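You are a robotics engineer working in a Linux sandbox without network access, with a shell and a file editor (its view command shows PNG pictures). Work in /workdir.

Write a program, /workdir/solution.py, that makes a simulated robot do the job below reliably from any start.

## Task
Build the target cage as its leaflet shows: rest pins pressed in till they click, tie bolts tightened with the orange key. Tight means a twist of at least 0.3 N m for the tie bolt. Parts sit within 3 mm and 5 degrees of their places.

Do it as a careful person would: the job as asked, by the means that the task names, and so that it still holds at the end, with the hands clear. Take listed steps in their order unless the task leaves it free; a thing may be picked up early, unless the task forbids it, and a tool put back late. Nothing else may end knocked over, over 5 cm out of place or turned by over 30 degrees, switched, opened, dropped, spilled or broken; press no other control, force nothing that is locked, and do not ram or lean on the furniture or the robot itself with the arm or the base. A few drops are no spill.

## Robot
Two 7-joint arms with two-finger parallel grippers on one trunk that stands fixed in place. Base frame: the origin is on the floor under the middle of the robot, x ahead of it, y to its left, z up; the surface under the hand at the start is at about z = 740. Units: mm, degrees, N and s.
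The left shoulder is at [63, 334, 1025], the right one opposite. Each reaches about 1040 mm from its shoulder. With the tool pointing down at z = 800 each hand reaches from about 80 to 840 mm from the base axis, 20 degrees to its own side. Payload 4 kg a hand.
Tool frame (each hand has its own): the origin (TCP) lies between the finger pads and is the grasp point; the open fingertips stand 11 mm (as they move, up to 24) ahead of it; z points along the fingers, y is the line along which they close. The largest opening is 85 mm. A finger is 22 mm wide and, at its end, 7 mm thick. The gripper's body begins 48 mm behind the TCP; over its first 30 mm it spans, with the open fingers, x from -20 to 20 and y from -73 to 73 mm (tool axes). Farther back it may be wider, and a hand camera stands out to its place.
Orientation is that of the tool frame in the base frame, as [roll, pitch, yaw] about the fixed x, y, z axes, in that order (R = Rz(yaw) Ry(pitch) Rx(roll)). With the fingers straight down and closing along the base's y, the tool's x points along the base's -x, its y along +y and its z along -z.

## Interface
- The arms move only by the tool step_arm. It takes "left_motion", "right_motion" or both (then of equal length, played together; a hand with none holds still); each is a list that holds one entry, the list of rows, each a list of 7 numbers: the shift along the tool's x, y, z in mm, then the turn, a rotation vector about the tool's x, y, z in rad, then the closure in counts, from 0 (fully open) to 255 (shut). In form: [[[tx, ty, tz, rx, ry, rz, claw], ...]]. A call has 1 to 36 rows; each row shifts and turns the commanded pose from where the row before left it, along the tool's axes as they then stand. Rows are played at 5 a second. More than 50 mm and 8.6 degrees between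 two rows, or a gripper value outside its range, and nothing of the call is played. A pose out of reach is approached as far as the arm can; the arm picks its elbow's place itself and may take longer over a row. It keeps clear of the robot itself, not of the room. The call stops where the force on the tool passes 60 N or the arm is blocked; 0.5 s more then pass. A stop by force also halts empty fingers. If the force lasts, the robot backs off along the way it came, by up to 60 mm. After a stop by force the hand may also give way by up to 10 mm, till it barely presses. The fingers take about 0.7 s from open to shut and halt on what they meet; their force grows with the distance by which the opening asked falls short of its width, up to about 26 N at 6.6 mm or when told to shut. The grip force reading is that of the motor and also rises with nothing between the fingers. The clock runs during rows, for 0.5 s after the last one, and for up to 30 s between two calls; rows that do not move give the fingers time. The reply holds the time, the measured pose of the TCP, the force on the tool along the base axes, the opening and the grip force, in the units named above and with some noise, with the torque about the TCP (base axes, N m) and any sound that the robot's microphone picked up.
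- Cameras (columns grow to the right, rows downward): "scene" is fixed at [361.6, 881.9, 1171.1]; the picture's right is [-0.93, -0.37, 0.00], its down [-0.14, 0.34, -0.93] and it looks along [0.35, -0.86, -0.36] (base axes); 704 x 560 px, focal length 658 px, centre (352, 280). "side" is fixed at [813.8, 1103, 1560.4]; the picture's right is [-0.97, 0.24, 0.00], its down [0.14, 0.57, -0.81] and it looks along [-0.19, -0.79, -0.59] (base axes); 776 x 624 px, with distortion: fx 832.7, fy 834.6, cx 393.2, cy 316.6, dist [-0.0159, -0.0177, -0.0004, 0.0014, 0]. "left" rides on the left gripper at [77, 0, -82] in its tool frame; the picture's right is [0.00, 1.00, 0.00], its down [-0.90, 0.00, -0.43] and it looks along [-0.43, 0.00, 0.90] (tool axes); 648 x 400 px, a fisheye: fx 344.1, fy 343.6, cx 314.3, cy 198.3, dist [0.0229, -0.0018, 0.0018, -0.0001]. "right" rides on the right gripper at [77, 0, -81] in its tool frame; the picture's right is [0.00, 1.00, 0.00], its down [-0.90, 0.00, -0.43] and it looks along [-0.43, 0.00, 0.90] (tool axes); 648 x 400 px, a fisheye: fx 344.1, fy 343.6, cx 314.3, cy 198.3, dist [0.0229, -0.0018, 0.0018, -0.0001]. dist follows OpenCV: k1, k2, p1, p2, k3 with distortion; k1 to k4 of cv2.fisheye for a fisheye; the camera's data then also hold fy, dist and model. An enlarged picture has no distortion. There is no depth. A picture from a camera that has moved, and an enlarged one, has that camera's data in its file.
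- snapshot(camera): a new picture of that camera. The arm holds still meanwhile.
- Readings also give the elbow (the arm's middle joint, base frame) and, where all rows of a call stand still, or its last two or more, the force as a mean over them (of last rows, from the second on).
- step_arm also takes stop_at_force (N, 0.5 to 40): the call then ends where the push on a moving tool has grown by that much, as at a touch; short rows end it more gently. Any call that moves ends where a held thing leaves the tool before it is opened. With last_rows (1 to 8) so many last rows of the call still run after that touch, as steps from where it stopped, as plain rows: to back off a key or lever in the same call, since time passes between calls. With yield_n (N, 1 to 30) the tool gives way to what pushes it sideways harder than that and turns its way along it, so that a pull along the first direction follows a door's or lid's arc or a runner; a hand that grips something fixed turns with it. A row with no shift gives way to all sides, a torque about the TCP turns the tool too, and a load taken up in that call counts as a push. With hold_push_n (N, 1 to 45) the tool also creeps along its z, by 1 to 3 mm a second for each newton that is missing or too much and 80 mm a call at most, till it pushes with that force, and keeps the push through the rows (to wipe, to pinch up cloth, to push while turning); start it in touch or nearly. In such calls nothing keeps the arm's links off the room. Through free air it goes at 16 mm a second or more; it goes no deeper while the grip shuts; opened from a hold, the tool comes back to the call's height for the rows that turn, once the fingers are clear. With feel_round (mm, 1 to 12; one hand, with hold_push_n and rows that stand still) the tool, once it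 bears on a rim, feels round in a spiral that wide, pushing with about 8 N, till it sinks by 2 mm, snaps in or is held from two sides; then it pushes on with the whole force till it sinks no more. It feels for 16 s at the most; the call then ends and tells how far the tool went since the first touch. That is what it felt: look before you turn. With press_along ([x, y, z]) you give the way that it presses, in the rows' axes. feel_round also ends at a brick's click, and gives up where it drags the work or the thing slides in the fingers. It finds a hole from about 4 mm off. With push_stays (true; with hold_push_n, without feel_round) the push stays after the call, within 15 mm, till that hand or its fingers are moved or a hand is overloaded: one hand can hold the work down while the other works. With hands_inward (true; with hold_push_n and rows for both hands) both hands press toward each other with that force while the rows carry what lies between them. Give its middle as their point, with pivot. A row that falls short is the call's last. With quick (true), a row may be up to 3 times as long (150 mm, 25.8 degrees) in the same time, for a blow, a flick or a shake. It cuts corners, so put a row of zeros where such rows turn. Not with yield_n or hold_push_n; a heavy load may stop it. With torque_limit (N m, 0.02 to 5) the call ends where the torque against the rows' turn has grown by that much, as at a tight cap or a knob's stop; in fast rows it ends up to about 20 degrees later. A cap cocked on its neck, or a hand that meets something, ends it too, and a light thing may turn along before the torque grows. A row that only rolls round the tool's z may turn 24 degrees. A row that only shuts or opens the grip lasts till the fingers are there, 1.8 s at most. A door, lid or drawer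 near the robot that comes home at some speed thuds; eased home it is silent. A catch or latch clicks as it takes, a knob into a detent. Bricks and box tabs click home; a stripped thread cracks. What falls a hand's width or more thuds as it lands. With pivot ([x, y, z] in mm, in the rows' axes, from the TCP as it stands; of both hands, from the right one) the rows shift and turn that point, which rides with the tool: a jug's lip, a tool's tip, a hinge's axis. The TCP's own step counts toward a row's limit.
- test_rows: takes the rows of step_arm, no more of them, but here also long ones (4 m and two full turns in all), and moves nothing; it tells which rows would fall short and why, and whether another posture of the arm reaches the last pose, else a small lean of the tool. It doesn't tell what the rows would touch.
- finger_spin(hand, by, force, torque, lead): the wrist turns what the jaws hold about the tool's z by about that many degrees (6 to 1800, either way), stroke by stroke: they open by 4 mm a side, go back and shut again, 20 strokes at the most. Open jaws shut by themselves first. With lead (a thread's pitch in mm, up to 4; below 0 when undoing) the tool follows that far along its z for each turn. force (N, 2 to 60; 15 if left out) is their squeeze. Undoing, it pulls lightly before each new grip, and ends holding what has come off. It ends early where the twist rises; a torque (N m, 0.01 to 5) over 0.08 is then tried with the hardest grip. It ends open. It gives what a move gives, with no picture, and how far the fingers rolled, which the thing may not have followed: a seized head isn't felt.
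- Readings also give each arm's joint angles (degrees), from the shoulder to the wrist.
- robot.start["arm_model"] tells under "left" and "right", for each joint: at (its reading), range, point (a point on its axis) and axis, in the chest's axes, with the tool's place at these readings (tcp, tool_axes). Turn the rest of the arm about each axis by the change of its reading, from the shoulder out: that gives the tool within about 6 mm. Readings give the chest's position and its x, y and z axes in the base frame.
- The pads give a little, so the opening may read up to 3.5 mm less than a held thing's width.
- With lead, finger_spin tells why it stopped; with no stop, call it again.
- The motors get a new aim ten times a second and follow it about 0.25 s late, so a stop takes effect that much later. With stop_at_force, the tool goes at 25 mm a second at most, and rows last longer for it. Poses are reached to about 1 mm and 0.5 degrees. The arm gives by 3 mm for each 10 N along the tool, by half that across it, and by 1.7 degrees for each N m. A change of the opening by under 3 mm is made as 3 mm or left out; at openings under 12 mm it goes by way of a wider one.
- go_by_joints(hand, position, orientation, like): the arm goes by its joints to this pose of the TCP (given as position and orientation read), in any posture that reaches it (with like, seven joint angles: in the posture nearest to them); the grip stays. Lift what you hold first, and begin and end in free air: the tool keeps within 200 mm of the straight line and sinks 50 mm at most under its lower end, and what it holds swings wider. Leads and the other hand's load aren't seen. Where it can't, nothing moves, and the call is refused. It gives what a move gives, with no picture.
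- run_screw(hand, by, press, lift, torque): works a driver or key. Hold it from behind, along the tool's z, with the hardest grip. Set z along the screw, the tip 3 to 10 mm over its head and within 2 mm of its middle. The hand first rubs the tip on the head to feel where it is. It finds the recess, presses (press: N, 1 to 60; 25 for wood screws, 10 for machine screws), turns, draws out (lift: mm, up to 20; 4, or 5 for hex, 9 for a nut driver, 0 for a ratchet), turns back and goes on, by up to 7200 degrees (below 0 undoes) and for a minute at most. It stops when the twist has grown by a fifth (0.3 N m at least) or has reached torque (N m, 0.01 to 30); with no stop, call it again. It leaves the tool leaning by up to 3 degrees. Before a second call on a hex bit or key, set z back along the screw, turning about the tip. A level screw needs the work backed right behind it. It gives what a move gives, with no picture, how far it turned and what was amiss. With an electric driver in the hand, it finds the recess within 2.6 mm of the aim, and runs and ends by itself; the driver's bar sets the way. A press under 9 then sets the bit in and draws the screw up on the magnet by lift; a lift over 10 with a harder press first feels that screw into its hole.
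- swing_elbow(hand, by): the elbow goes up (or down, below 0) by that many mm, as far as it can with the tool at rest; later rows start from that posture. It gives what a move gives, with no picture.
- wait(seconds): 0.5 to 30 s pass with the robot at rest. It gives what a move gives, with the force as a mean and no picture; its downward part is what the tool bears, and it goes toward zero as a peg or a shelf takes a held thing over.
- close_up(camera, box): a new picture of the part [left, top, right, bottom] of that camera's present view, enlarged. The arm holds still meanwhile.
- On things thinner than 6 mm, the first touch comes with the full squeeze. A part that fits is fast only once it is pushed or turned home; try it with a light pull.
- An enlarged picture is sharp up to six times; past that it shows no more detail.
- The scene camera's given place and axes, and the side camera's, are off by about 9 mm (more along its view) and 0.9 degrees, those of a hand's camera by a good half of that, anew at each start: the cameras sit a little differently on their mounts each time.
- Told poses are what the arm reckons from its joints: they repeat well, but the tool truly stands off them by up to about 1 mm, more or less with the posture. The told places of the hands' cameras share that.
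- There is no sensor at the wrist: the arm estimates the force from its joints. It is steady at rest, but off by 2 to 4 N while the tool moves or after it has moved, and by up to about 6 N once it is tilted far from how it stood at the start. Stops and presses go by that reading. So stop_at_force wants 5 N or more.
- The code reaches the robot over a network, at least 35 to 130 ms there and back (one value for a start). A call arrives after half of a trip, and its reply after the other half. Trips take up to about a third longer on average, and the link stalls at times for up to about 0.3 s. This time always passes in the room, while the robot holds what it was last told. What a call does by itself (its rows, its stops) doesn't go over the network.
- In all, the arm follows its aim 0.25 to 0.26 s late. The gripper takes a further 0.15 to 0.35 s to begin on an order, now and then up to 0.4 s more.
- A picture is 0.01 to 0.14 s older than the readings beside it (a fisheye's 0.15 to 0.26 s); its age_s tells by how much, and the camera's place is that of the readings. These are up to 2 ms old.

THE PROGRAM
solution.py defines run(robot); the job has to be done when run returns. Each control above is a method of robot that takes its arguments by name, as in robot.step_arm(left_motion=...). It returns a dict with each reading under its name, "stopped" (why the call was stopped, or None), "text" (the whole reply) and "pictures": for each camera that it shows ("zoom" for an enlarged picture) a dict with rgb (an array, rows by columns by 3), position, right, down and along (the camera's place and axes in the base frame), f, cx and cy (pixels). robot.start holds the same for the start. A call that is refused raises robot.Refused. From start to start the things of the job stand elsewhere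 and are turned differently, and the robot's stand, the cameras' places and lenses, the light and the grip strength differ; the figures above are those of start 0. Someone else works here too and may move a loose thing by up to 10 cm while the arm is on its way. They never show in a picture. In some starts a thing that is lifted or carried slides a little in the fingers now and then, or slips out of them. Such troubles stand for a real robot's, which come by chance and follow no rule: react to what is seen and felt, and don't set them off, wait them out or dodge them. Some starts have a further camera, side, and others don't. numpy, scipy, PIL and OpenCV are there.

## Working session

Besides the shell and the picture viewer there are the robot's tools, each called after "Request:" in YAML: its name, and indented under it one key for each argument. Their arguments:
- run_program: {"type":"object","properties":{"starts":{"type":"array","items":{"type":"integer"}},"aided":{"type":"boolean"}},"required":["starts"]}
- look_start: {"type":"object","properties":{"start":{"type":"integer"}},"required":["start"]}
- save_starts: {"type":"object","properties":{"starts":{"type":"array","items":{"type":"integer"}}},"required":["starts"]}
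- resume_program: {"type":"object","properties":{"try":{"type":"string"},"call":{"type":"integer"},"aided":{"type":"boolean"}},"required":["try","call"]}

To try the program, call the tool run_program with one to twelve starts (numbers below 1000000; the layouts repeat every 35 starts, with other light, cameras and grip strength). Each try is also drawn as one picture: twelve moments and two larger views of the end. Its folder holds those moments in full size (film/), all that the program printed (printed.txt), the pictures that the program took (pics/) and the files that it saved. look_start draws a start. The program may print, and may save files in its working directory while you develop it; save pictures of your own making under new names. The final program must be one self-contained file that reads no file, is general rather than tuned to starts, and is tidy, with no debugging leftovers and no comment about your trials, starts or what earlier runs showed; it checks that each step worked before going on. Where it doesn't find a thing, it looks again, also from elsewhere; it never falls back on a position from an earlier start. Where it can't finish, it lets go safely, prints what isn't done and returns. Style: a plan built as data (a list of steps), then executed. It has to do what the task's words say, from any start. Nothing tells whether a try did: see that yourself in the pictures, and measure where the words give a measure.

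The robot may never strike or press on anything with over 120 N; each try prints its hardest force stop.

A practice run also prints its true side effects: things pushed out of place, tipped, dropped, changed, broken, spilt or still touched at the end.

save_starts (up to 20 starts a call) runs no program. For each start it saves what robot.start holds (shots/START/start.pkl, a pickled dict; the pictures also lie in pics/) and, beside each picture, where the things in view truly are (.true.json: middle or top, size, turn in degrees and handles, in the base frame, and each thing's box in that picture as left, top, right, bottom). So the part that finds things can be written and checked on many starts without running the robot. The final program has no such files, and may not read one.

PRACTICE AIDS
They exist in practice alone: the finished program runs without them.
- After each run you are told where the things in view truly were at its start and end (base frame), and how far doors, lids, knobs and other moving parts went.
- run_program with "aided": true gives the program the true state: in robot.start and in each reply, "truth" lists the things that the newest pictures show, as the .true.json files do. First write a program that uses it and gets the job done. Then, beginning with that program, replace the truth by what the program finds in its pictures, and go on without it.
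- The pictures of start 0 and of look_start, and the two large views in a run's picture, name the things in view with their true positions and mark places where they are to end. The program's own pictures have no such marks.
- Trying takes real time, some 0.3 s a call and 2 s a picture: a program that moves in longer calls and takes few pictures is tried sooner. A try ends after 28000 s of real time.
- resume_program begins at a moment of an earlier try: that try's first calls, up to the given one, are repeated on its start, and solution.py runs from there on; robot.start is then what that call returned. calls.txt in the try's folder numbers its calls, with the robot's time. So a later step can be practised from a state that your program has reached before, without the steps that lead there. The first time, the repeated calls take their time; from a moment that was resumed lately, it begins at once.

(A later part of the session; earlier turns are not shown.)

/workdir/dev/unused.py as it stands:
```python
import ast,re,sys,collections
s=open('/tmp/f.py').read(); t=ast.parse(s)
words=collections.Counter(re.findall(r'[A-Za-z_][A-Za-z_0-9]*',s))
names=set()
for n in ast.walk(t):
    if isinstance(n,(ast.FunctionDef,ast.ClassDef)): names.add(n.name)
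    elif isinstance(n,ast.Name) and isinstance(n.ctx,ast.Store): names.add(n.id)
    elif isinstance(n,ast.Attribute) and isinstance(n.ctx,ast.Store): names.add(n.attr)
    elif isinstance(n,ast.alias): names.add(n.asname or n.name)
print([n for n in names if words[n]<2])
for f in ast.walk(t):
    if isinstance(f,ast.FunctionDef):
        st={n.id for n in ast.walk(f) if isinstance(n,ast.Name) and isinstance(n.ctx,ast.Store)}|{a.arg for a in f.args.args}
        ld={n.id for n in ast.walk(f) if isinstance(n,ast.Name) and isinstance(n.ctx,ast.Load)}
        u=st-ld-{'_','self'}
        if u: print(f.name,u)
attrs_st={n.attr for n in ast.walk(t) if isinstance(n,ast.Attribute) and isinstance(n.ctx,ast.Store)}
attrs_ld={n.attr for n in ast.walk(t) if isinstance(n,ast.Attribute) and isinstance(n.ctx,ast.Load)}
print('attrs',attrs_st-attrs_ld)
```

```bash
cd /workdir; python3 dev/final.py /tmp/f.py; python3 dev/unused.py; awk 'length>120' /tmp/f.py; python3 -m pyflakes /tmp/f.py; cat src/a_geometry.py src/b_shapes.py
```

```text
['run']
attrs set()
"""Builds the target cage: rest pins, two storeys of posts and bars, tie bolts.

All lengths are mm and all angles degrees, unless a name says otherwise. Poses are 4 x 4 matrices in the base frame.
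"""
import contextlib
import functools
import heapq
import itertools
from dataclasses import dataclass, field

import cv2
import numpy as np
from scipy.optimize import linear_sum_assignment
from scipy.spatial import ConvexHull
from scipy.spatial.transform import Rotation

UP = np.array([0.0, 0.0, 1.0])


class Trouble(Exception):
    """A step did not work out."""


# ---------------------------------------------------------------- geometry

def unit(v):
    v = np.asarray(v, float)
    return v / np.maximum(np.linalg.norm(v, axis=-1, keepdims=True), 1e-12)


def wrap(angle, period=360.0):
    return (angle + period / 2) % period - period / 2


def azimuth(v):
    v = np.asarray(v)
    return np.degrees(np.arctan2(v[..., 1], v[..., 0]))


def level(angle):
    """The level unit vector with this azimuth."""
    a = np.radians(angle)
    return np.stack([np.cos(a), np.sin(a), np.zeros_like(a)], -1)


def pose(position=(0, 0, 0), axes=None):
    T = np.eye(4)
    T[:3, 3] = position
    if axes is not None:
        T[:3, :3] = axes
    return T


def turn(axis, angle):
    return pose(axes=Rotation.from_euler(axis, angle, degrees=True).as_matrix())


def upright(position, yaw=0.0):
    return pose(position) @ turn("z", yaw)


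def inverse(T):
    return pose(-T[:3, :3].T @ T[:3, 3], T[:3, :3].T)


def carry(T, points):
    return np.asarray(points, float) @ T[:3, :3].T + T[:3, 3]


def shifted(T, by):
    return pose(by) @ T


def raised(T, by):
    return shifted(T, UP * by)


def twisted(T, twist):
    """T shifted by twist[:3] and turned about its own origin by the rotation vector twist[3:] (base axes, rad)."""
    return pose(T[:3, 3] + twist[:3], Rotation.from_rotvec(twist[3:]).as_matrix() @ T[:3, :3])


def twist_between(A, B):
    return np.r_[B[:3, 3] - A[:3, 3], Rotation.from_matrix(B[:3, :3] @ A[:3, :3].T).as_rotvec()]


def distance(A, B):
    return float(np.linalg.norm(A[:3, 3] - B[:3, 3]))


def angle_between(a, b):
    return np.degrees(np.arccos(np.clip(np.sum(unit(a) * unit(b), -1), -1, 1)))


def lean(T):
    return float(angle_between(T[:3, 2], UP))


def off_plumb(T):
    return min(lean(T), 180 - lean(T))


def yaw_of(T):
    return float(azimuth(T[:3, 0]))


def aligned(T, direction):
    """T turned the shortest way about its origin so that its z points along direction."""
    axis = np.cross(T[:3, 2], unit(direction))
    return twisted(T, np.r_[0, 0, 0, unit(axis) * np.radians(angle_between(T[:3, 2], direction))])


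def tool_pose(position, heading, tilt=0.0, roll=0.0):
    """Fingers down with the camera toward heading; tilt leans the wrist away from the camera's side."""
    axes = Rotation.from_euler("ZYX", [heading, -tilt, roll], degrees=True).as_matrix() * [1, -1, -1]
    return pose(position, axes)


def tool_angles(T):
    heading, pitch, roll = Rotation.from_matrix(T[:3, :3] * [1, -1, -1]).as_euler("ZYX", degrees=True)
    return np.array([heading, -pitch, roll])


# ---------------------------------------------------------------- shapes of the things

GREY, WARM = 0, 1
DARK, LIGHT, EITHER = 1, -1, 0


def circle(radius, sides=24):
    return radius * level(np.arange(sides) * 360.0 / sides)[:, :2]


def rectangle(half_x, half_y, corner=0.0):
    if not corner:
        return np.array([(half_x, half_y), (-half_x, half_y), (-half_x, -half_y), (half_x, -half_y)], float)
    centres = rectangle(half_x - corner, half_y - corner)
    return np.vstack([c + corner * level(90.0 * k + np.linspace(0, 90, 4))[:, :2] for k, c in enumerate(centres)])


class Shape:
    """Convex solids (they hide things and stand in the way) and the edges that a picture may show of them.

    An edge has a channel (GREY or WARM) and a tone: whether the thing is DARK or LIGHT in it beside what surrounds it.
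    It is known by points at the given spacing, and the true edge may lie off them by the given play.
    It is of no use where the line of sight runs along it to within end_on degrees.
    """

    def __init__(self, spacing=1.5, play=0.35, end_on=14.0):
        self.spacing, self.play, self.end_on = spacing, play, end_on
        self.solids, self.rings, self.rows = [], [], []

    def edge(self, a, b, face_1, face_2, outward, channel, tone, outline_only, group):
        count = max(1, round(np.linalg.norm(b - a) / self.spacing))
        for s in (np.arange(count) + 0.5) / count:
            self.rows.append(np.r_[a + s * (b - a), unit(b - a), face_1, face_2, outward,
                                   channel, tone, outline_only, group])

    def loft(self, sections, tone=None, channel=GREY, rims=(), centre=(0, 0), group=0):
        """A solid through the sections (z, outline); rims lists those whose edge shows even inside the outline."""
        rings = [np.c_[outline + centre, np.full(len(outline), z)] for z, outline in sections]
        self.solids.append(np.unique(np.round(ConvexHull(np.vstack(rings)).equations, 5), axis=0))
        self.rings.append(np.array(rings))
        if tone is None:
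            return self
        sides = len(rings[0])
        faces = [np.tile(-UP, (sides, 1))]
        faces += [unit(np.cross(np.roll(a, -1, 0) - a, b - a)) for a, b in zip(rings, rings[1:])]
        faces += [np.tile(UP, (sides, 1))]
        for i, ring in enumerate(rings):
            for k in range(sides):
                a, b = faces[i][k], faces[i + 1][k]
                self.edge(ring[k], ring[(k + 1) % sides], a, b, unit(a + b), channel,
                          tone, i not in rims, group + 1 + i)
                if i + 1 < len(rings):
                    a, b = faces[i + 1][k - 1], faces[i + 1][k]
                    self.edge(ring[k], rings[i + 1][k], a, b, unit(a + b), channel, tone, True, group)
        return self

    def lathe(self, profile, tone=None, channel=GREY, rims=(), group=0):
        return self.loft([(z, circle(r)) for z, r in profile], tone, channel, rims, group=group)

    def block(self, half_x, half_y, low, high, centre=(0, 0)):
        return self.loft([(low, rectangle(half_x, half_y)), (high, rectangle(half_x, half_y))], centre=centre)

    def mark(self, centre, normal, outline, tone, channel=GREY, group=0):
        """A flat figure on a face: a hole, a dot, a stripe."""
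        ring = carry(aligned(pose(centre), normal) if normal[2] > -0.99 else pose(centre) @ turn("x", 180),
                     np.c_[outline, np.zeros(len(outline))])
        for a, b in zip(ring, np.roll(ring, -1, 0)):
            self.edge(a, b, normal, normal, unit(np.cross(b - a, normal)), channel, tone, False, group)
        return self

    def done(self):
        rows = np.array(self.rows).reshape(-1, 19)
        self.point, self.tangent, self.face_1, self.face_2, self.outward = (rows[:, k:k + 3] for k in range(0, 15, 3))
        self.channel, self.tone, self.outline_only, self.group = rows[:, 15:].T.astype(int)
        self.corners = [rings.reshape(-1, 3) for rings in self.rings]
        self.hull = np.vstack(self.corners)
        self.middles = np.array([corners.mean(0) for corners in self.corners])
        self.radii = np.array([np.linalg.norm(c - middle, axis=1).max()
                               for c, middle in zip(self.corners, self.middles)])
        return self

    def add(self, other, T):
        """Takes in a finished shape at this pose."""
        for planes, rings in zip(other.solids, other.rings):
            self.solids.append(planes @ inverse(T))
            self.rings.append(carry(T, rings))
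        vectors = [v @ T[:3, :3].T for v in (other.tangent, other.face_1, other.face_2, other.outward)]
        labels = other.channel, other.tone, other.outline_only, other.group
        self.rows.extend(np.column_stack([carry(T, other.point), *vectors, *labels]))
        return self

    @functools.lru_cache(None)
    def skin(self, spacing):
        """Points all over the solids' surfaces, their corners among them."""
        points = []
        for rings in self.rings:
            rings = np.array([np.broadcast_to(rings[0].mean(0), rings[0].shape), *rings,
                              np.broadcast_to(rings[-1].mean(0), rings[0].shape)])
            for a, b in zip(rings, rings[1:]):
                for ring in np.linspace(a, b, 2 + int(np.linalg.norm(b - a, axis=1).max() / spacing)):
                    for p, q in zip(ring, np.roll(ring, -1, 0)):
                        points.append(np.linspace(p, q, 1 + int(np.linalg.norm(q - p) / spacing), endpoint=False))
        points = np.vstack(points)
        return np.vstack([self.hull, points[np.unique(np.round(points / spacing), axis=0, return_index=True)[1]]])


MARKS = 90
PLATE_THICKNESS, STAND_THICKNESS, RACK_THICKNESS = 14.0, 14.0, 30.0
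CORNER_HOLES = [(-80.0, -36.0), (80.0, -36.0), (80.0, 36.0), (-80.0, 36.0)]
PIN_HOLES = [(-34.0, -12.0), (34.0, -12.0), (0.0, 16.0)]
STAND_HOLES = [(x, y) for x in (-87.0, -29.0, 29.0, 87.0) for y in (-29.0, 29.0)]
RACK_PINS = [(-70.0, -44.0), (-70.0, 0.0), (-70.0, 44.0)]
RACK_BOLTS = [(x, y) for x in (80.0, 140.0) for y in (-32.0, 32.0)]
RACK_DEPTH = 26.0
POST_BODY, SPIGOT, BAR_HEIGHT = 45.0, 7.0, 16.0
PIN_BODY, PIN_STEM = 33.0, 10.0
BOLT_HEAD, BOLT_WASHER, BOLT_LENGTH = 8.0, 9.8, 141.0
SHANK = [(-BOLT_LENGTH, 3.2), (0.8 - BOLT_LENGTH, 3.85), (-BOLT_WASHER, 3.85)]
KEY_LENGTH = 85.7
DOT = 3.15
DRAWING = pose((0, 0, 2)) @ turn("x", 60) @ pose((101, 50.3, 0))
DRAWN_PINS = carry(DRAWING, [(0.62 * x, 0.62 * y, 0) for x, y in PIN_HOLES])


def plate_shape():
    """Origin in the middle of the top face, as with the stand."""
    shape = Shape().loft([(-PLATE_THICKNESS, rectangle(100, 55, 8)), (0, rectangle(100, 55, 8))])
    for hole in CORNER_HOLES:
        shape.mark((*hole, 0), UP, circle(7.5, 32), DARK, group=MARKS)
    for hole in PIN_HOLES:
        shape.mark((*hole, 0), UP, circle(4.42), DARK, group=MARKS)
    return shape.mark((0, -49, 0.1), UP, rectangle(50, 2.95), LIGHT, WARM).done()


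def stand_shape():
    shape = Shape(3.0).loft([(-STAND_THICKNESS, rectangle(111, 52, 6)), (0, rectangle(111, 52, 6))])
    for hole in STAND_HOLES:
        shape.mark((*hole, 0), UP, circle(8.0), DARK, group=MARKS)
    return shape.done()


def rack_shape():
    """Origin on the top face, at the key's hole."""
    outline = rectangle(125, 60, 6) + (35, 0)
    shape = Shape(4.0).loft([(-RACK_THICKNESS, outline), (0, outline)], EITHER, rims=(1,))
    for hole, radius in [((0, 0), 4.1), *((h, 4.9) for h in RACK_PINS), *((h, 4.75) for h in RACK_BOLTS)]:
        shape.mark((*hole, 0), UP, circle(radius, 16), DARK, group=MARKS)
    return shape.done()


def tray_shape():
    """Origin on the table under the middle; known by the edges of its rim."""
    half_x, half_y, height = 141, 121, 30
    shape = Shape(4.0, 1.0).loft([(0, rectangle(half_x, half_y, 12)), (height, rectangle(half_x, half_y, 12))], DARK)
    shape.solids, shape.rings = [], []
    for side in (1, -1):
        shape.block(half_x, 2, 0, height, (0, side * (half_y - 2)))
        shape.block(2, half_y, 0, height, (side * (half_x - 2), 0))
    return shape.block(half_x, half_y, 0, 2).done()


def leaflet_shape():
    """Origin on the table under the middle of the lower edge, y toward the back; known by its view from above."""
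    shape = Shape(3.0).loft([(0, rectangle(212, 80) + (0, 79.5)), (266, rectangle(212, 4) + (0, 157))])
    shape.mark(DRAWING[:3, 3], DRAWING[:3, 2], rectangle(62, 34, 5), DARK)
    shape.mark(DRAWING[:3, 3], DRAWING[:3, 2], rectangle(42, 15), LIGHT)
    for dot in DRAWN_PINS:
        shape.mark(dot, DRAWING[:3, 2], circle(4.7), LIGHT, WARM, MARKS)
    return shape.done()


def post_shape():
    """Origin in the middle, z along the post, x through a corner of the hexagon."""
    shoulder, end = POST_BODY / 2, POST_BODY / 2 + SPIGOT
    shape = Shape().loft([(0.4 - shoulder, circle(12.69, 6)), (shoulder - 0.4, circle(12.69, 6))], DARK)
    shape.lathe([(shoulder - 0.4, 6.95), (end - 1.2, 6.95), (end, 5.75)], EITHER, rims=(1,), group=10)
    shape.lathe([(-end, 5.75), (1.2 - end, 6.95), (0.4 - shoulder, 6.95)], EITHER, rims=(1,), group=20)
    for k in range(6):
        normal = level(30.0 + 60 * k)
        shape.mark(normal * 11.2 - UP * 10 * (-1) ** k, normal, circle(DOT, 16), LIGHT, group=MARKS)
    for side in (1, -1):
        shape.mark(UP * side * (end - 1.0), UP * side, circle(4.3), DARK, group=MARKS + 1)
    return shape.done()


def bar_shape(half_span, dots):
    """Origin in the middle, x along the bar, z along its holes."""
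    outline, half = rectangle(half_span + 13, 12, 3), BAR_HEIGHT / 2
    shape = Shape(2.0).loft([(-half, outline), (half, outline)], DARK)
    for x in dots:
        for normal, depth in ((UP, half + 0.3), (level(90.0), 12.2), (level(-90.0), 12.2)):
            shape.mark((x, 0, 0) + normal * depth, normal, circle(DOT, 16), LIGHT, group=MARKS)
    for x, side in itertools.product((-half_span, half_span), (1, -1)):
        shape.mark((x, 0, side * half), UP * side, circle(7.75), EITHER, group=30)
    return shape.done()


def pin_shape():
    """Origin on top of the red cap."""
    shape = Shape(0.7, 0.6).lathe([(-PIN_BODY, 6.9), (-11, 6.9)], EITHER)
    shape.lathe([(-11, 7.25), (-3.5, 7.25), (-1, 6.0), (0, 3.5)], LIGHT, WARM, rims=(0,), group=MARKS)
    shape.lathe([(-PIN_BODY - PIN_STEM, 3.0), (1 - PIN_BODY - PIN_STEM, 4.0), (-PIN_BODY, 4.0)], EITHER, group=10)
    return shape.done()


def bolt_shape(shank=DARK):
    """Origin on top of the head."""
    shape = Shape().lathe(SHANK, shank)
    shape.lathe([(-BOLT_WASHER, 10.45), (-BOLT_HEAD, 10.45)], DARK, group=MARKS)
    shape.lathe([(-BOLT_HEAD, 6.5), (-0.5, 6.5), (0, 6.0)], EITHER, group=20)
    return shape.mark((0, 0, 0), UP, circle(3.65), DARK, group=30).done()


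def shank_shape():
    """Of a bolt that is seen from behind its head; the rim of the tip counts as its mark."""
    shape = Shape(0.6, 0.6, end_on=2.0)
    shape.lathe([(0.8 - BOLT_LENGTH, 4.0), (-BOLT_LENGTH / 2, 3.9)], DARK, group=MARKS - 1)
    return shape.lathe(SHANK[1:]).lathe([(-BOLT_WASHER, 11.0), (0, 11.0)]).done()


def key_shape(shaft=EITHER):
    """Origin in the middle of the handle, x along it."""
    wide, narrow = rectangle(30, 8, 5), rectangle(27, 5, 2)
    shape = Shape().loft([(-10, narrow), (-7, wide), (7, wide), (10, narrow)], LIGHT, WARM, group=MARKS)
    return shape.loft([(-KEY_LENGTH, circle(3.46, 6)), (-10, circle(3.46, 6))], shaft).done()


def shaft_shape():
    """Of the key as the hand's camera sees it; the rim of the tip counts as its mark."""
    shape = Shape(0.6)
    shape.loft([(-KEY_LENGTH, circle(3.46, 6)), (12 - KEY_LENGTH, circle(3.46, 6))], EITHER, group=MARKS - 1)
    return shape.block(31, 8, -8, 10).done()


def finger_tip(opening):
    """How far the fingertips stand ahead of the TCP."""
    return np.sqrt(57.15 ** 2 - (opening / 2 - 4.7) ** 2) - 32.7


@functools.lru_cache(None)
def hand_shape(opening, closed=None):
    """The hand up to the wrist, in the tool frame; with closed, all that the fingers sweep between the two openings."""
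    inner = opening if closed is None else closed
    y, shut, tip, back = opening / 2, inner / 2, finger_tip(inner), finger_tip(opening)
    shape = Shape()
    for side in (1, -1):
        def strip(half_x, low, high):
            return rectangle(half_x, (high - low) / 2) + (0, side * (high + low) / 2)
        shape.loft([(back - 38, strip(11, shut, y + 7)), (tip, strip(11, shut, y + 7))])
        shape.loft([(back - 38, strip(9, y + 7, y + 14)), (tip - 5, strip(9, y + 7, y + 14))])
        shape.loft([(-66, strip(20, 8, 64 + y / 4)), (back - 43, strip(15, shut - 1, y + 32)),
                    (back - 35, strip(14, shut, y + 14))])
    shape.loft([(-108, rectangle(36, 62)), (-70, rectangle(21, 66 + y / 5)), (-48, rectangle(20, 20))])
    shape.loft([(-330, circle(47, 12)), (-105, circle(45, 12))])
    shape.block(24, 24, -120, -78, (79, 0)).block(13, 22, -140, -92, (-51, 0)).block(26, 47, -185, -138, (66, 0))
    return shape.done()
python3.13: No module named pyflakes
```

```bash
cd /workdir; cat src/c_vision.py src/d_arms.py
```

```text
# ---------------------------------------------------------------- pictures, and fitting shapes to them

def told_pose(picture):
    u, _, v = np.linalg.svd(np.array([picture["right"], picture["down"], picture["along"]]).T)
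    return pose(picture["position"], u @ v)


class View:
    """A picture, the pose of its camera (axes: right, down, along) and the (shape, pose) pairs that block its sight."""

    def __init__(self, picture, camera=None, screens=()):
        self.pose = told_pose(picture) if camera is None else camera
        self.screens = list(screens)
        self.focal = np.array([picture["f"], picture.get("fy", picture["f"])])
        self.centre = np.array([picture["cx"], picture["cy"]])
        self.lens = picture["dist"] if picture.get("model") == "fisheye" else None
        self.size = np.array(picture["rgb"].shape[1::-1])
        red, green, blue = cv2.split(cv2.GaussianBlur(picture["rgb"].astype(np.float32), (0, 0), 0.7))
        self.channels = [(red + green + blue) / 3, 200 * (red - blue) / (red + blue + 40)]

    def cues(self):
        """From 0 to 1 in each pixel: how much darker, and how much warmer in colour, it is than its surroundings."""
        window = np.ones((int(0.2 * self.focal[0]),) * 2, np.uint8)
        grey, warm = self.channels
        ground = cv2.blur(cv2.morphologyEx(grey, cv2.MORPH_CLOSE, window), (9, 9))
        return [np.clip((0.75 - grey / (ground + 1)) / 0.25, 0, 1), np.clip((warm - np.median(warm) - 20) / 40, 0, 1)]

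    def silhouettes(self):
        return [150 - 50 * self.cues[GREY], 50 * self.cues[WARM]]

    def open_pixels(self, screens=()):
        """1 where none of the screens is in the picture."""
        mask = np.ones(self.size[::-1], np.float32)
        for shape, T in self.screens + list(screens):
            for corners in shape.corners:
                points = carry(T, corners)
                if (carry(inverse(self.pose), points)[:, 2] > 5).all():
                    outline = cv2.convexHull(self.project(points).round().astype(np.int32))
                    cv2.fillConvexPoly(mask, outline, 0.0)
        return cv2.erode(mask, np.ones((5, 5), np.uint8))

    @property
    def eye(self):
        return self.pose[:3, 3]

    def project(self, points):
        q = carry(inverse(self.pose), points)
        if self.lens is None:
            return self.centre + self.focal * q[..., :2] / np.maximum(q[..., 2:], 1e-3)
        angle = np.arctan2(np.linalg.norm(q[..., :2], axis=-1), q[..., 2])
        bent = angle * np.polyval(np.r_[self.lens[::-1], 1], angle ** 2)
        return self.centre + self.focal * unit(q[..., :2]) * bent[..., None]

    def rays(self, pixels):
        flat = (np.asarray(pixels, float) - self.centre) / self.focal
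        if self.lens is None:
            return unit(np.concatenate([flat, np.ones_like(flat[..., :1])], -1)) @ self.pose[:3, :3].T
        angle = bent = np.linalg.norm(flat, axis=-1, keepdims=True)
        for _ in range(5):
            angle = bent / np.polyval(np.r_[self.lens[::-1], 1], angle ** 2)
        return np.concatenate([unit(flat) * np.sin(angle), np.cos(angle)], -1) @ self.pose[:3, :3].T

    def inside(self, pixels, margin=0.0):
        return np.all((pixels >= margin) & (pixels <= self.size - 1 - margin), -1)


def sample(image, pixels):
    pixels = np.asarray(pixels, np.float32)
    flat = pixels.reshape(-1, 2)
    padded = np.pad(flat, ((0, -len(flat) % 1024), (0, 0))).reshape(-1, 1024, 2)
    values = cv2.remap(image, padded, None, cv2.INTER_LINEAR, borderMode=cv2.BORDER_REPLICATE)
    return values.reshape(-1, *image.shape[2:])[:len(flat)].reshape(pixels.shape[:-1] + image.shape[2:])


def passes_near(shape, T, eye, points, margin):
    """For each solid and each point: whether the line of sight comes within margin of the ball around the solid."""
    lengths, middles = np.linalg.norm(points - eye, axis=1), carry(T, shape.middles) - eye
    ahead = middles @ ((points - eye) / lengths[:, None]).T
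    nearest = np.clip(ahead, 0, lengths)
    return np.sum(middles ** 2, 1)[:, None] - 2 * ahead * nearest + nearest ** 2 < (shape.radii[:, None] + margin) ** 2


def hidden(shape, T, eye, points, margin):
    """Which points the shape, grown by margin, hides from the eye; a solid that houses the eye hides nothing."""
    result = np.zeros(len(points), bool)
    start, steps = carry(inverse(T), eye), (points - eye) @ T[:3, :3]
    lengths = np.linalg.norm(steps, axis=1)
    for planes, near in zip(shape.solids, passes_near(shape, T, eye, points, 3)):
        near = np.flatnonzero(near & ~result)
        depth = margin - planes[:, 3] - planes[:, :3] @ start
        if len(near) and depth.min() < 0:
            rate = steps[near] @ planes[:, :3].T
            cut = depth / np.where(np.abs(rate) < 1e-9, 1e-9, rate)
            enter = np.where(rate < -1e-9, cut, 0).max(1)
            leave = np.where(rate < -1e-9, 1, cut).min(1)
            result[near] = enter < np.minimum(leave, 1 - max(margin, 0) * 3 / lengths[near])
    return result


def visible_edges(shape, T, view, screens):
    """Indices of the shape's edge points that the view should show."""
    sight = unit(carry(inverse(T), view.eye) - shape.point)
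    facing_1, facing_2 = np.sum(sight * shape.face_1, 1), np.sum(sight * shape.face_2, 1)
    grazing = np.clip(1.5 * distance(view.pose, T) / view.focal[0], 0.12, 0.25)
    shown = np.where(shape.outline_only, facing_1 * facing_2 < 0, np.maximum(facing_1, facing_2) > grazing)
    index = np.flatnonzero(shown & (np.abs(np.sum(sight * shape.tangent, 1)) < np.cos(np.radians(shape.end_on))))
    points = carry(T, shape.point[index])
    keep = view.inside(view.project(points), 4)
    index, points = index[keep], points[keep]
    covered = hidden(shape, T, view.eye, points + 1.5 * unit(view.eye - points), -0.12)
    for other, place in screens:
        covered |= hidden(other, place, view.eye, points, 0.5)
    return index[~covered]


INDEPENDENT_POINTS = 40


@dataclass
class Matches:
    """Edge points found in a picture: each has to lie in a plane through the camera."""
    index: np.ndarray
    normal: np.ndarray
    found: np.ndarray
    eye: np.ndarray
    pixel: float


def match_edges(shape, T, view, index, reach, rough=False):
    points = carry(T, shape.point[index])
    pixels = view.project(points)
    along = unit(view.project(points + 0.1 * shape.tangent[index] @ T[:3, :3].T) - pixels)
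    across = along[:, ::-1] * [1, -1]
    outward = view.project(points + 0.1 * shape.outward[index] @ T[:3, :3].T) - pixels
    across *= np.where(np.sum(across * outward, 1) < 0, -1, 1)[:, None]
    pixel = float(np.median(np.linalg.norm(points - view.eye, axis=1)) / view.focal[0])
    width = int(np.ceil(reach / pixel)) + 1
    offsets = np.arange(-width - 2, width + 3)
    grid = pixels[:, None, None] + offsets[:, None, None] * across[:, None, None] + \
        np.array([-1.0, 0, 1])[:, None] * along[:, None, None]
    warm = shape.channel[index][:, None] == WARM
    images = view.silhouettes if rough else view.channels
    profile = np.where(warm, *(sample(images[c], grid).mean(2) for c in (WARM, GREY)))
    slope = (profile[:, 2:] - profile[:, :-2]) / 2
    tone = shape.tone[index][:, None]
    slope = np.where(tone == EITHER, np.abs(slope), slope * tone)
    peak = slope[:, 1:-1]
    contrast = peak / np.where(warm, 150, profile[:, 2:-2] + 50)
    valid = (peak >= slope[:, :-2]) & (peak > slope[:, 2:]) & (contrast > 0.022)
    merit = valid * np.sqrt(np.clip(contrast, 0, 0.25)) * np.exp(-0.7 * (offsets[2:-2] / width) ** 2)
    best, rows = merit.argmax(1), np.arange(len(index))
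    before, at, after = (slope[rows, best + k] for k in range(3))
    offset = offsets[2:-2][best] + 0.5 * (before - after) / np.minimum(before - 2 * at + after, -1e-6)
    spot = pixels + across * np.clip(offset, -width - 1, width + 1)[:, None]
    normal = unit(np.cross(view.rays(spot), view.rays(spot + along)))
    normal *= np.sign(np.sum(normal * (view.rays(spot + across) - view.rays(spot)), 1))[:, None]
    return Matches(index, normal, merit[rows, best] > 0, view.eye, pixel)


def misfit(shape, T, matches):
    """The edge points' distances from their planes, and how these change with a twist of T."""
    points = carry(T, shape.point[matches.index])
    rates = np.c_[matches.normal, np.cross(points - T[:3, 3], matches.normal)]
    return np.sum(matches.normal * (points - matches.eye), 1), rates


@dataclass
class Fit:
    pose: np.ndarray
    support: float = 0.0
    mark_support: float = 0.0
    count: int = 0      # edge points that were found
    shown: int = 0      # those that should be
    information: np.ndarray = field(default_factory=lambda: np.zeros((6, 6)))

    @property
    def merit(self):
        """From 0 to 1: how well the pictures bear the pose out."""
        return (2 * self.support + self.mark_support) / 3 * min(1.0, self.count / 40)

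    def weight(self):
        """By which to rank fits to the same pictures."""
        return self.merit * self.count


def known_to(shifts, turns, axes=np.eye(3)):
    """The information matrix of a pose that is known to these mm along, and degrees about, the given axes."""
    frame = np.kron(np.eye(2), axes)
    return frame @ np.diag(1 / np.r_[shifts, np.radians(turns)] ** 2) @ frame.T


def spread(side, height, tilt, spin):
    return known_to((side, side, height), (tilt, tilt, spin))


def fit_shape(shape, guess, views, prior, reach, screens=(), rough=False):
    """Moves the shape till its edges lie on the pictures' edges; prior ties it to the guess.

    A rough fit heeds only the outline of what is dark or warm, and so finds its way from farther off.
    """
    T, result = guess, Fit(guess)
    finest = max(3.0 if rough else shape.play,
                 1.2 * np.mean([np.linalg.norm(v.eye - T[:3, 3]) / v.focal[0] for v in views]))
    rounds = max(1, int(np.ceil(np.log(max(reach / finest, 1)) / np.log(1.6))))
    outline = carry(T, shape.point[::max(1, len(shape.point) // 80)])
    blocking = [[body for body in [*screens, *view.screens] if passes_near(*body, view.eye, outline, 15).any()]
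                for view in views]
    for width in np.r_[[reach] * (1 + rough), np.geomspace(max(reach, finest), finest, rounds + 1)]:
        indices = [visible_edges(shape, T, view, bodies) for view, bodies in zip(views, blocking)]
        if rough:
            indices = [index[shape.outline_only[index] * shape.tone[index] != 0] for index in indices]
        found = [match_edges(shape, T, view, index, width, rough)
                 for view, index in zip(views, indices) if len(index) > 5]
        if not found:
            return Fit(guess)
        for _ in range(3):
            errors, rates = (np.concatenate(a) for a in zip(*(misfit(shape, T, m) for m in found)))
            weights = np.concatenate([m.found * np.where(shape.tone[m.index] == EITHER, 0.4, 1.0) for m in found])
            weights = weights / (1 + (errors / (0.4 * width)) ** 2) ** 2 / max(width, finest) ** 2
            weights *= min(1.0, INDEPENDENT_POINTS * len(found) / len(weights))
            information = rates.T @ (rates * weights[:, None])
            pull = rates.T @ (errors * weights) + prior @ twist_between(guess, T)
            T = twisted(T, -np.linalg.solve(information + prior, pull))
        good = np.concatenate([m.found for m in found]) & (np.abs(errors) < finest)
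        marks = np.concatenate([shape.group[m.index] >= MARKS for m in found])
        mark_support = good[marks].mean() if marks.sum() > 8 else good.mean()
        result = Fit(T, good.mean(), mark_support, int(good.sum()), len(good), information)
    return result


def best_fit(shape, guesses, views, prior, reach, screens=()):
    return max((fit_shape(shape, guess, views, prior, reach, screens) for guess in guesses), key=Fit.weight)


def fit_apart(shape, guess, views, prior, reach, screens):
    """As fit_shape, but view by view, since no two views agree to a hair; the results are then joined."""
    fits = [fit_shape(shape, guess, [view], prior, reach, screens) for view in views]
    doubt, information, pull = np.linalg.inv(spread(0.8, 0.8, 0.5, 0.5)), np.zeros((6, 6)), np.zeros(6)
    for fit in fits:
        trust = np.linalg.inv(np.eye(6) + fit.information @ doubt) * fit.merit ** 2
        information += trust @ fit.information
        pull += trust @ (fit.information + prior) @ twist_between(guess, fit.pose)
    supports = np.average([(fit.support, fit.mark_support) for fit in fits], 0, [fit.shown + 1e-6 for fit in fits])
    counts = np.sum([(fit.count, fit.shown) for fit in fits], 0)
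    return Fit(twisted(guess, np.linalg.solve(information + prior, pull)), *supports, *counts)


def solve_mounting(sightings, mounting):
    """From (view, fit) pairs of one level thing, and the information on the camera's mounting that there is so far:

    the camera's true pose in its supposed frame, the new information, the thing's pose, and how ill each pair agrees.
    """
    thing = first = sightings[-1][1].pose
    correction, prior = np.zeros(6), spread(30, 30, 0.3, 10)
    for _ in range(3):
        normal, discords = np.zeros((12, 12)), []
        normal[:6, :6], normal[6:, 6:] = prior, mounting
        pull = np.r_[prior @ twist_between(thing, aligned(first, UP)), -mounting @ correction]
        for view, fit in sightings:
            camera = view.pose @ twisted(np.eye(4), correction)
            seen = camera @ inverse(view.pose) @ fit.pose
            axes, lever, error = camera[:3, :3], seen[:3, 3] - camera[:3, 3], twist_between(thing, seen)
            rates = np.c_[np.eye(6), -np.block([[axes, np.cross(axes.T, lever).T], [np.zeros((3, 3)), axes]])]
            doubt = np.linalg.inv(fit.information + spread(50, 50, 9, 9)) + np.linalg.inv(spread(0.4, 0.4, 0.1, 0.1))
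            normal += rates.T @ np.linalg.solve(doubt, rates)
            pull += rates.T @ np.linalg.solve(doubt, error)
            discords.append(np.sqrt(error @ np.linalg.solve(doubt, error)))
        step = np.linalg.solve(normal, pull)
        thing, correction = twisted(thing, step[:6]), correction + step[6:]
    return twisted(np.eye(4), correction), np.linalg.inv(np.linalg.inv(normal)[6:, 6:]), thing, discords


class Chart:
    """The bench from above, put together from several views: what is dark or warm at each height."""

    def __init__(self, views, frame, halves, screens=(), cell=2.5):
        """It reaches by halves along the x and y of frame."""
        steps = np.meshgrid(*(np.arange(-half, half + 1, cell) for half in halves), [0.0])
        self.cell, self.yaw, self.grid = cell, yaw_of(frame), carry(frame, np.concatenate(steps, -1))[..., :2]
        self.views = [(view, view.open_pixels(screens)) for view in views]
        self.layers = {}

    def layer(self, channel, z):
        """The cue where nearly all the views that show a spot agree on it."""
        if (channel, z) not in self.layers:
            size = self.grid.shape[:2]
            points = np.dstack([self.grid, np.full(size, z)])[::4, ::4]
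            spots = np.moveaxis(np.indices(size)[::-1], 0, -1).astype(np.float32) / 4
            total, weights = np.zeros((2, *size), np.float32)
            for view, mask in self.views:
                coarse = np.dstack([view.project(points),
                                    1e5 / np.sum((points - view.eye) ** 2, -1)]).astype(np.float32)
                fine = cv2.remap(coarse, spots, None, cv2.INTER_LINEAR, borderMode=cv2.BORDER_REPLICATE)
                cue, seen = (cv2.remap(image, fine[..., 0], fine[..., 1], cv2.INTER_LINEAR)
                             for image in (view.cues[channel], mask))
                weight = seen * (1.3 - cue) * fine[..., 2]
                total, weights = total + weight * cue, weights + weight
            self.layers[channel, z] = total / np.maximum(weights, 1e-9)
        return self.layers[channel, z]

    def pattern(self, signs):
        """For level cuts through the (channel, shape, pose) signs: weights for a cue inside less that just outside."""
        radius = max(np.linalg.norm(carry(T, sign.hull)[:, :2], axis=1).max() for _, sign, T in signs)
        half = int(radius / self.cell) + 5
        spots = np.moveaxis(np.mgrid[-half:half + 1, -half:half + 1][::-1], 0, -1) * self.cell
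        cuts = {}
        for channel, sign, T in signs:
            heights = carry(T, sign.hull)[:, 2]
            for z in np.linspace(heights.min(), heights.max(), 2 * int(np.clip(np.ptp(heights) / 14, 1, 3)) + 1)[1::2]:
                points = carry(inverse(T), np.dstack([spots, np.full(spots.shape[:2], z)]))
                inside = np.any([(points @ planes[:, :3].T + planes[:, 3]).max(-1) < 0 for planes in sign.solids], 0)
                cuts[channel, 2 * round(z / 2)] = inside | cuts.get((channel, 2 * round(z / 2)), False)
        for (channel, z), inside in cuts.items():
            if inside.any():
                weights = inside / inside.sum()
                for axis, way in itertools.product((0, 1), (1, -1)):
                    near, farther, farthest = (np.roll(inside, cells * way, axis) for cells in (1, 2, 3))
                    beside = (farther | farthest) & ~(inside | near)
                    weights = weights - beside / beside.sum() / 4
                yield channel, z, weights.astype(np.float32)

    def peaks(self, signs, yaws, count):
        """The best (score, shift and turn on the bench) for signs that are given as they stand over the origin."""
        pattern = list(self.pattern(signs))
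        best = np.full(self.grid.shape[:2], -1.0, np.float32)
        best_yaw = np.zeros_like(best)
        for yaw in yaws:
            score = 0
            for channel, z, weights in pattern:
                turning = cv2.getRotationMatrix2D((len(weights) // 2,) * 2, float(self.yaw - yaw), 1)
                turned = cv2.warpAffine(weights, turning, weights.shape)
                score += cv2.filter2D(self.layer(channel, z), -1, turned) / len(pattern)
            best_yaw[score > best] = yaw
            best = np.maximum(best, score)
        found = []
        for _ in range(count):
            row, column = np.unravel_index(best.argmax(), best.shape)
            found.append((float(best[row, column]), upright((*self.grid[row, column], 0), best_yaw[row, column])))
            cv2.circle(best, (int(column), int(row)), 6, -1.0, -1)
        return found

# ---------------------------------------------------------------- arms

UPPER_ARM, FOREARM, HAND_LENGTH = 420.8, 314.4, 309.5
WIDE_OPEN, SHUT = 85, 0
TOUCH, PUSH_LIMIT = 7.0, 30.0       # N


def between(start, goal, step=45.0, swing=8.0, start_heading=None, goal_heading=None):
    """Evenly spaced tool poses that lead from start to goal."""
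    a, b = tool_angles(start), tool_angles(goal)
    a[0] = a[0] if start_heading is None else start_heading
    b[0] = a[0] + wrap(b[0] - a[0]) if goal_heading is None else goal_heading
    count = max(1, int(np.ceil(max(distance(start, goal) / step, np.linalg.norm(b - a) / swing))))
    return [tool_pose(start[:3, 3] + s * (goal[:3, 3] - start[:3, 3]), *(a + s * (b - a)))
            for s in np.arange(1, count + 1) / count]


class Arm:
    """One arm with its gripper and camera. It keeps track of the commanded pose, from which the rows count."""

    def __init__(self, robot, name):
        self.robot, self.name, self.reading = robot, name, robot.start
        self.side = 1 if name == "left" else -1
        chest = pose(robot.start["chest position"], np.array(robot.start["chest axes"]).T)
        self.shoulder = carry(chest, (63, 334 * self.side, 0))
        self.rest = tool_pose(carry(chest, (423, 636 * self.side, 55)), 40 * self.side)
        self.offset = np.zeros(3)
        self.aim, self.doubt, self.asked_opening = self.tool, 0.3, WIDE_OPEN
        self.fisheye = View(robot.start["pictures"][name])
        self.mount = inverse(self.tool) @ self.fisheye.pose     # the camera's pose in the tool frame
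        self.mounting = spread(6, 6, 0.7, 0.7)                  # how well that is known
        self.heard = ""
        self.load, self.held = None, None       # the thing in the hand, and its pose in the tool frame

    @property
    def tool(self):
        axes = Rotation.from_euler("xyz", self.reading[self.name + "_orientation"], degrees=True).as_matrix()
        return pose(self.reading[self.name + "_position"] + self.offset, axes)

    @property
    def opening(self):
        return self.reading[self.name + "_grip_width"]

    @property
    def force(self):
        return np.array(self.reading.get(self.name + "_mean force", self.reading[self.name + "_force"]))

    @property
    def twist(self):
        """The torque on the tool about the plumb line, in N m."""
        return self.reading[self.name + "_torque"][2]

    @property
    def is_resting(self):
        return distance(self.aim, self.rest) < 5

    @property
    def is_wound(self):
        """Whether the upper arm or the forearm is rolled far out of its easy posture."""
        joints = self.reading[self.name + "_joint angles"]
        return abs(joints[2]) > 45 or abs(joints[4]) > 75

    @property
    def is_flipped(self):
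        """Whether the wrist is bent the other way than in the easy posture."""
        return self.reading[self.name + "_joint angles"][5] < 0

    @property
    def has_by_head(self):
        """Whether a bolt or the key hangs from the fingers by its head."""
        return self.load.kind in (BOLT, KEY) and np.linalg.norm(self.held[:3, 3]) < 32 and 10 < self.opening < 19

    def holds(self):
        return self.load is not None and self.asked_opening == SHUT and self.opening > 3

    def heading(self, T, present=False):
        """The heading of T, counted so that a turn between two of them stays within the wrist's range."""
        middle = azimuth(T[:3, 3] - self.shoulder) - present * self.side * self.reading[self.name + "_joint angles"][6]
        return middle + wrap(tool_angles(T)[0] - middle)

    def strain(self, tools):
        """For each tool pose, 0 where the arm is at ease, more near its limits, infinite beyond them."""
        x, z = tools[..., :3, 0], tools[..., :3, 2]
        wrist = tools[..., :3, 3] - HAND_LENGTH * z
        reach, out = np.linalg.norm(wrist - self.shoulder, axis=-1), unit(wrist - self.shoulder)
        left = unit(np.cross(UP, out))
        cosine = (FOREARM ** 2 + reach ** 2 - UPPER_ARM ** 2) / (2 * FOREARM * reach)
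        drop = np.arccos(np.clip(cosine, -1, 1))[..., None]
        forearm = out * np.cos(drop) - np.cross(out, left) * np.sin(drop)
        top, bend = np.cross(forearm, left), angle_between(forearm, z)
        x = x - (forearm + z) * (np.sum(x * forearm, -1) / np.maximum(1 + np.sum(forearm * z, -1), 0.01))[..., None]
        twist = np.degrees(np.arctan2(np.sum(x * left, -1), np.sum(x * top, -1)))
        swivel = wrap(np.degrees(np.arctan2(np.sum(z * left, -1), -np.sum(z * top, -1))), 180)
        swivel = swivel * np.minimum(bend / 30, 1)
        used = np.stack([(reach - 600) / 118, (400 - reach) / 110, (bend - 80) / 33, (np.abs(twist) - 50) / 100,
                         (np.abs(twist + swivel) - 80) / 82, (300 - np.linalg.norm(wrist[..., :2], axis=-1)) / 80])
        return np.where(used.max(0) > 1, np.inf, np.sum(np.maximum(used, 0) ** 3, 0))

    def rows(self, start, poses):
        claw = 255.0 if self.asked_opening == SHUT else max(0.0, (WIDE_OPEN - self.asked_opening) / 0.334)
        steps = [inverse(a) @ b for a, b in zip([start, *poses], poses)]
        return [[*step[:3, 3], *Rotation.from_matrix(step[:3, :3]).as_rotvec(), claw] for step in steps]

    def can_follow(self, poses):
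        keep = np.unique(np.linspace(0, len(poses) - 1, 36).round().astype(int))
        try:
            reply = self.robot.test_rows(**{self.name + "_motion": [self.rows(self.aim, [poses[k] for k in keep])]})
        except self.robot.Refused:
            return False
        return "every row is in reach" in reply["text"]

    def take_reading(self, reply, doubt):
        """After a call that leaves the commanded pose near the measured one."""
        self.reading = reply
        self.aim, self.doubt = self.tool, doubt
        return reply

    def shift_frame(self, by):
        self.offset, self.aim = self.offset + by, shifted(self.aim, by)

    def play(self, poses, opening=None, **options):
        """Moves through the poses; True if nothing stopped it."""
        self.asked_opening = self.asked_opening if opening is None else opening
        for k in range(0, len(poses), 36):
            start, part = self.aim, poses[k:k + 36]
            self.reading = self.robot.step_arm(**{self.name + "_motion": [self.rows(start, part)]}, **options)
            stop = self.reading["stopped"]
            self.heard += str(self.reading.get("heard") or "")
            if stop and "on the row's line" in stop and "stop_at_force" in options:
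                self.aim = min((twisted(a, s * twist_between(a, b)) for a, b in zip([start, *part], part) for s in
                                np.linspace(0, 1, 31)), key=lambda T: distance(T, self.tool))
                self.doubt += 0.1
            elif stop:
                self.take_reading(self.reading, 0.3)
            if stop and self.load and "left the tool" in stop:
                raise Trouble(f"the {self.load.kind.name} has slipped out of the fingers")
            if stop:
                return False
            self.aim = part[-1]
        return True

    def glide(self, poses, opening=None):
        """Moves through free air, stands still and squares the commanded pose with the measured one."""
        if not self.play([*poses, poses[-1], poses[-1]], opening):
            return False
        error = twist_between(self.aim, self.tool)
        if np.linalg.norm(error[:3]) > 2.5 or np.linalg.norm(error[3:]) > 0.02:
            self.take_reading(self.reading, 1.0)
            return False
        gain = self.doubt / (self.doubt + 1)
        self.aim, self.doubt = twisted(self.aim, gain * error), gain
        return True

    def creep(self, goal, force, step=2.0):
        """Straight down or up to the goal, till the tool meets this force; it allows for the tool's offset."""
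        goal = twisted(goal, twist_between(self.tool, self.aim) * (1, 1, 0, 1, 1, 1))
        top = raised(goal, self.aim[2, 3] - goal[2, 3])
        return self.play([*between(self.aim, top), *between(top, goal, step)], stop_at_force=force)

    def push(self, heights):
        """Aims at one height after the other, till something snaps home, and eases off; it steers against give."""
        aim, tool = self.aim, self.tool
        for height in heights:
            goal = twisted(self.aim, -1.5 * twist_between(tool, self.tool) * (1, 1, 0, 1, 1, 1))
            goal[2, 3] = min(goal[2, 3], height)
            went_on = self.play(between(self.aim, goal, 2.5), stop_at_force=PUSH_LIMIT)
            if DEBUG: DEBUG("push", self.tool[2, 3] - heights[0] - 2, twist_between(tool, self.tool)[[0, 1, 3, 4]] * (1, 1, 57.3, 57.3), self.force, self.heard)
            if not went_on or "snap" in self.heard or self.force[2] > PUSH_LIMIT:
                break
        self.play(between(self.aim, raised(aim, self.tool[2, 3] - aim[2, 3]), 8))

    def rise(self, by, step=30.0):
        return self.glide(between(self.aim, raised(self.aim, by), step))

    def grip(self, opening):
        self.play([self.aim], opening)
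        return self.opening

    def look(self, points=None):
        """A picture as the hand stands: enlarged to the points, if there are any and they fit into one."""
        box = None
        if points is not None:
            self.fisheye.pose = self.tool @ self.mount
            pixels = np.clip(self.fisheye.project(points), 0, self.fisheye.size)
            half = max(np.ptp(pixels, axis=0).max() / 2 + 10, 70)
            if half < 270:
                halves = np.minimum(half, self.fisheye.size / 2)
                middle = np.clip((pixels.min(0) + pixels.max(0)) / 2, halves, self.fisheye.size - halves)
                box = [int(k) for k in (*(middle - halves), *(middle + halves))]
        if box is None:
            picture = self.robot.snapshot(camera=self.name)["pictures"][self.name]
        else:
            picture = self.robot.close_up(camera=self.name, box=box)["pictures"]["zoom"]
        return View(picture, self.tool @ self.mount, [(hand_shape(round(self.opening)), self.tool)])

    def swing_to(self, goal):
        """By the joints, into the easy posture: the elbow up and in line with the hand. False if it finds no way."""
        orientation = Rotation.from_matrix(goal[:3, :3]).as_euler("xyz", degrees=True)
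        outward = float(azimuth(goal[:3, 3] - self.shoulder))
        easy = [-self.side * outward, 22, 0, 83, 0, 85, -self.side * wrap(tool_angles(goal)[0] - outward)]
        try:
            self.take_reading(self.robot.go_by_joints(hand=self.name, position=list(goal[:3, 3] - self.offset),
                                                      orientation=list(orientation), like=easy), 1.0)
        except self.robot.Refused:
            return False
        return distance(self.tool, goal) < 5
```

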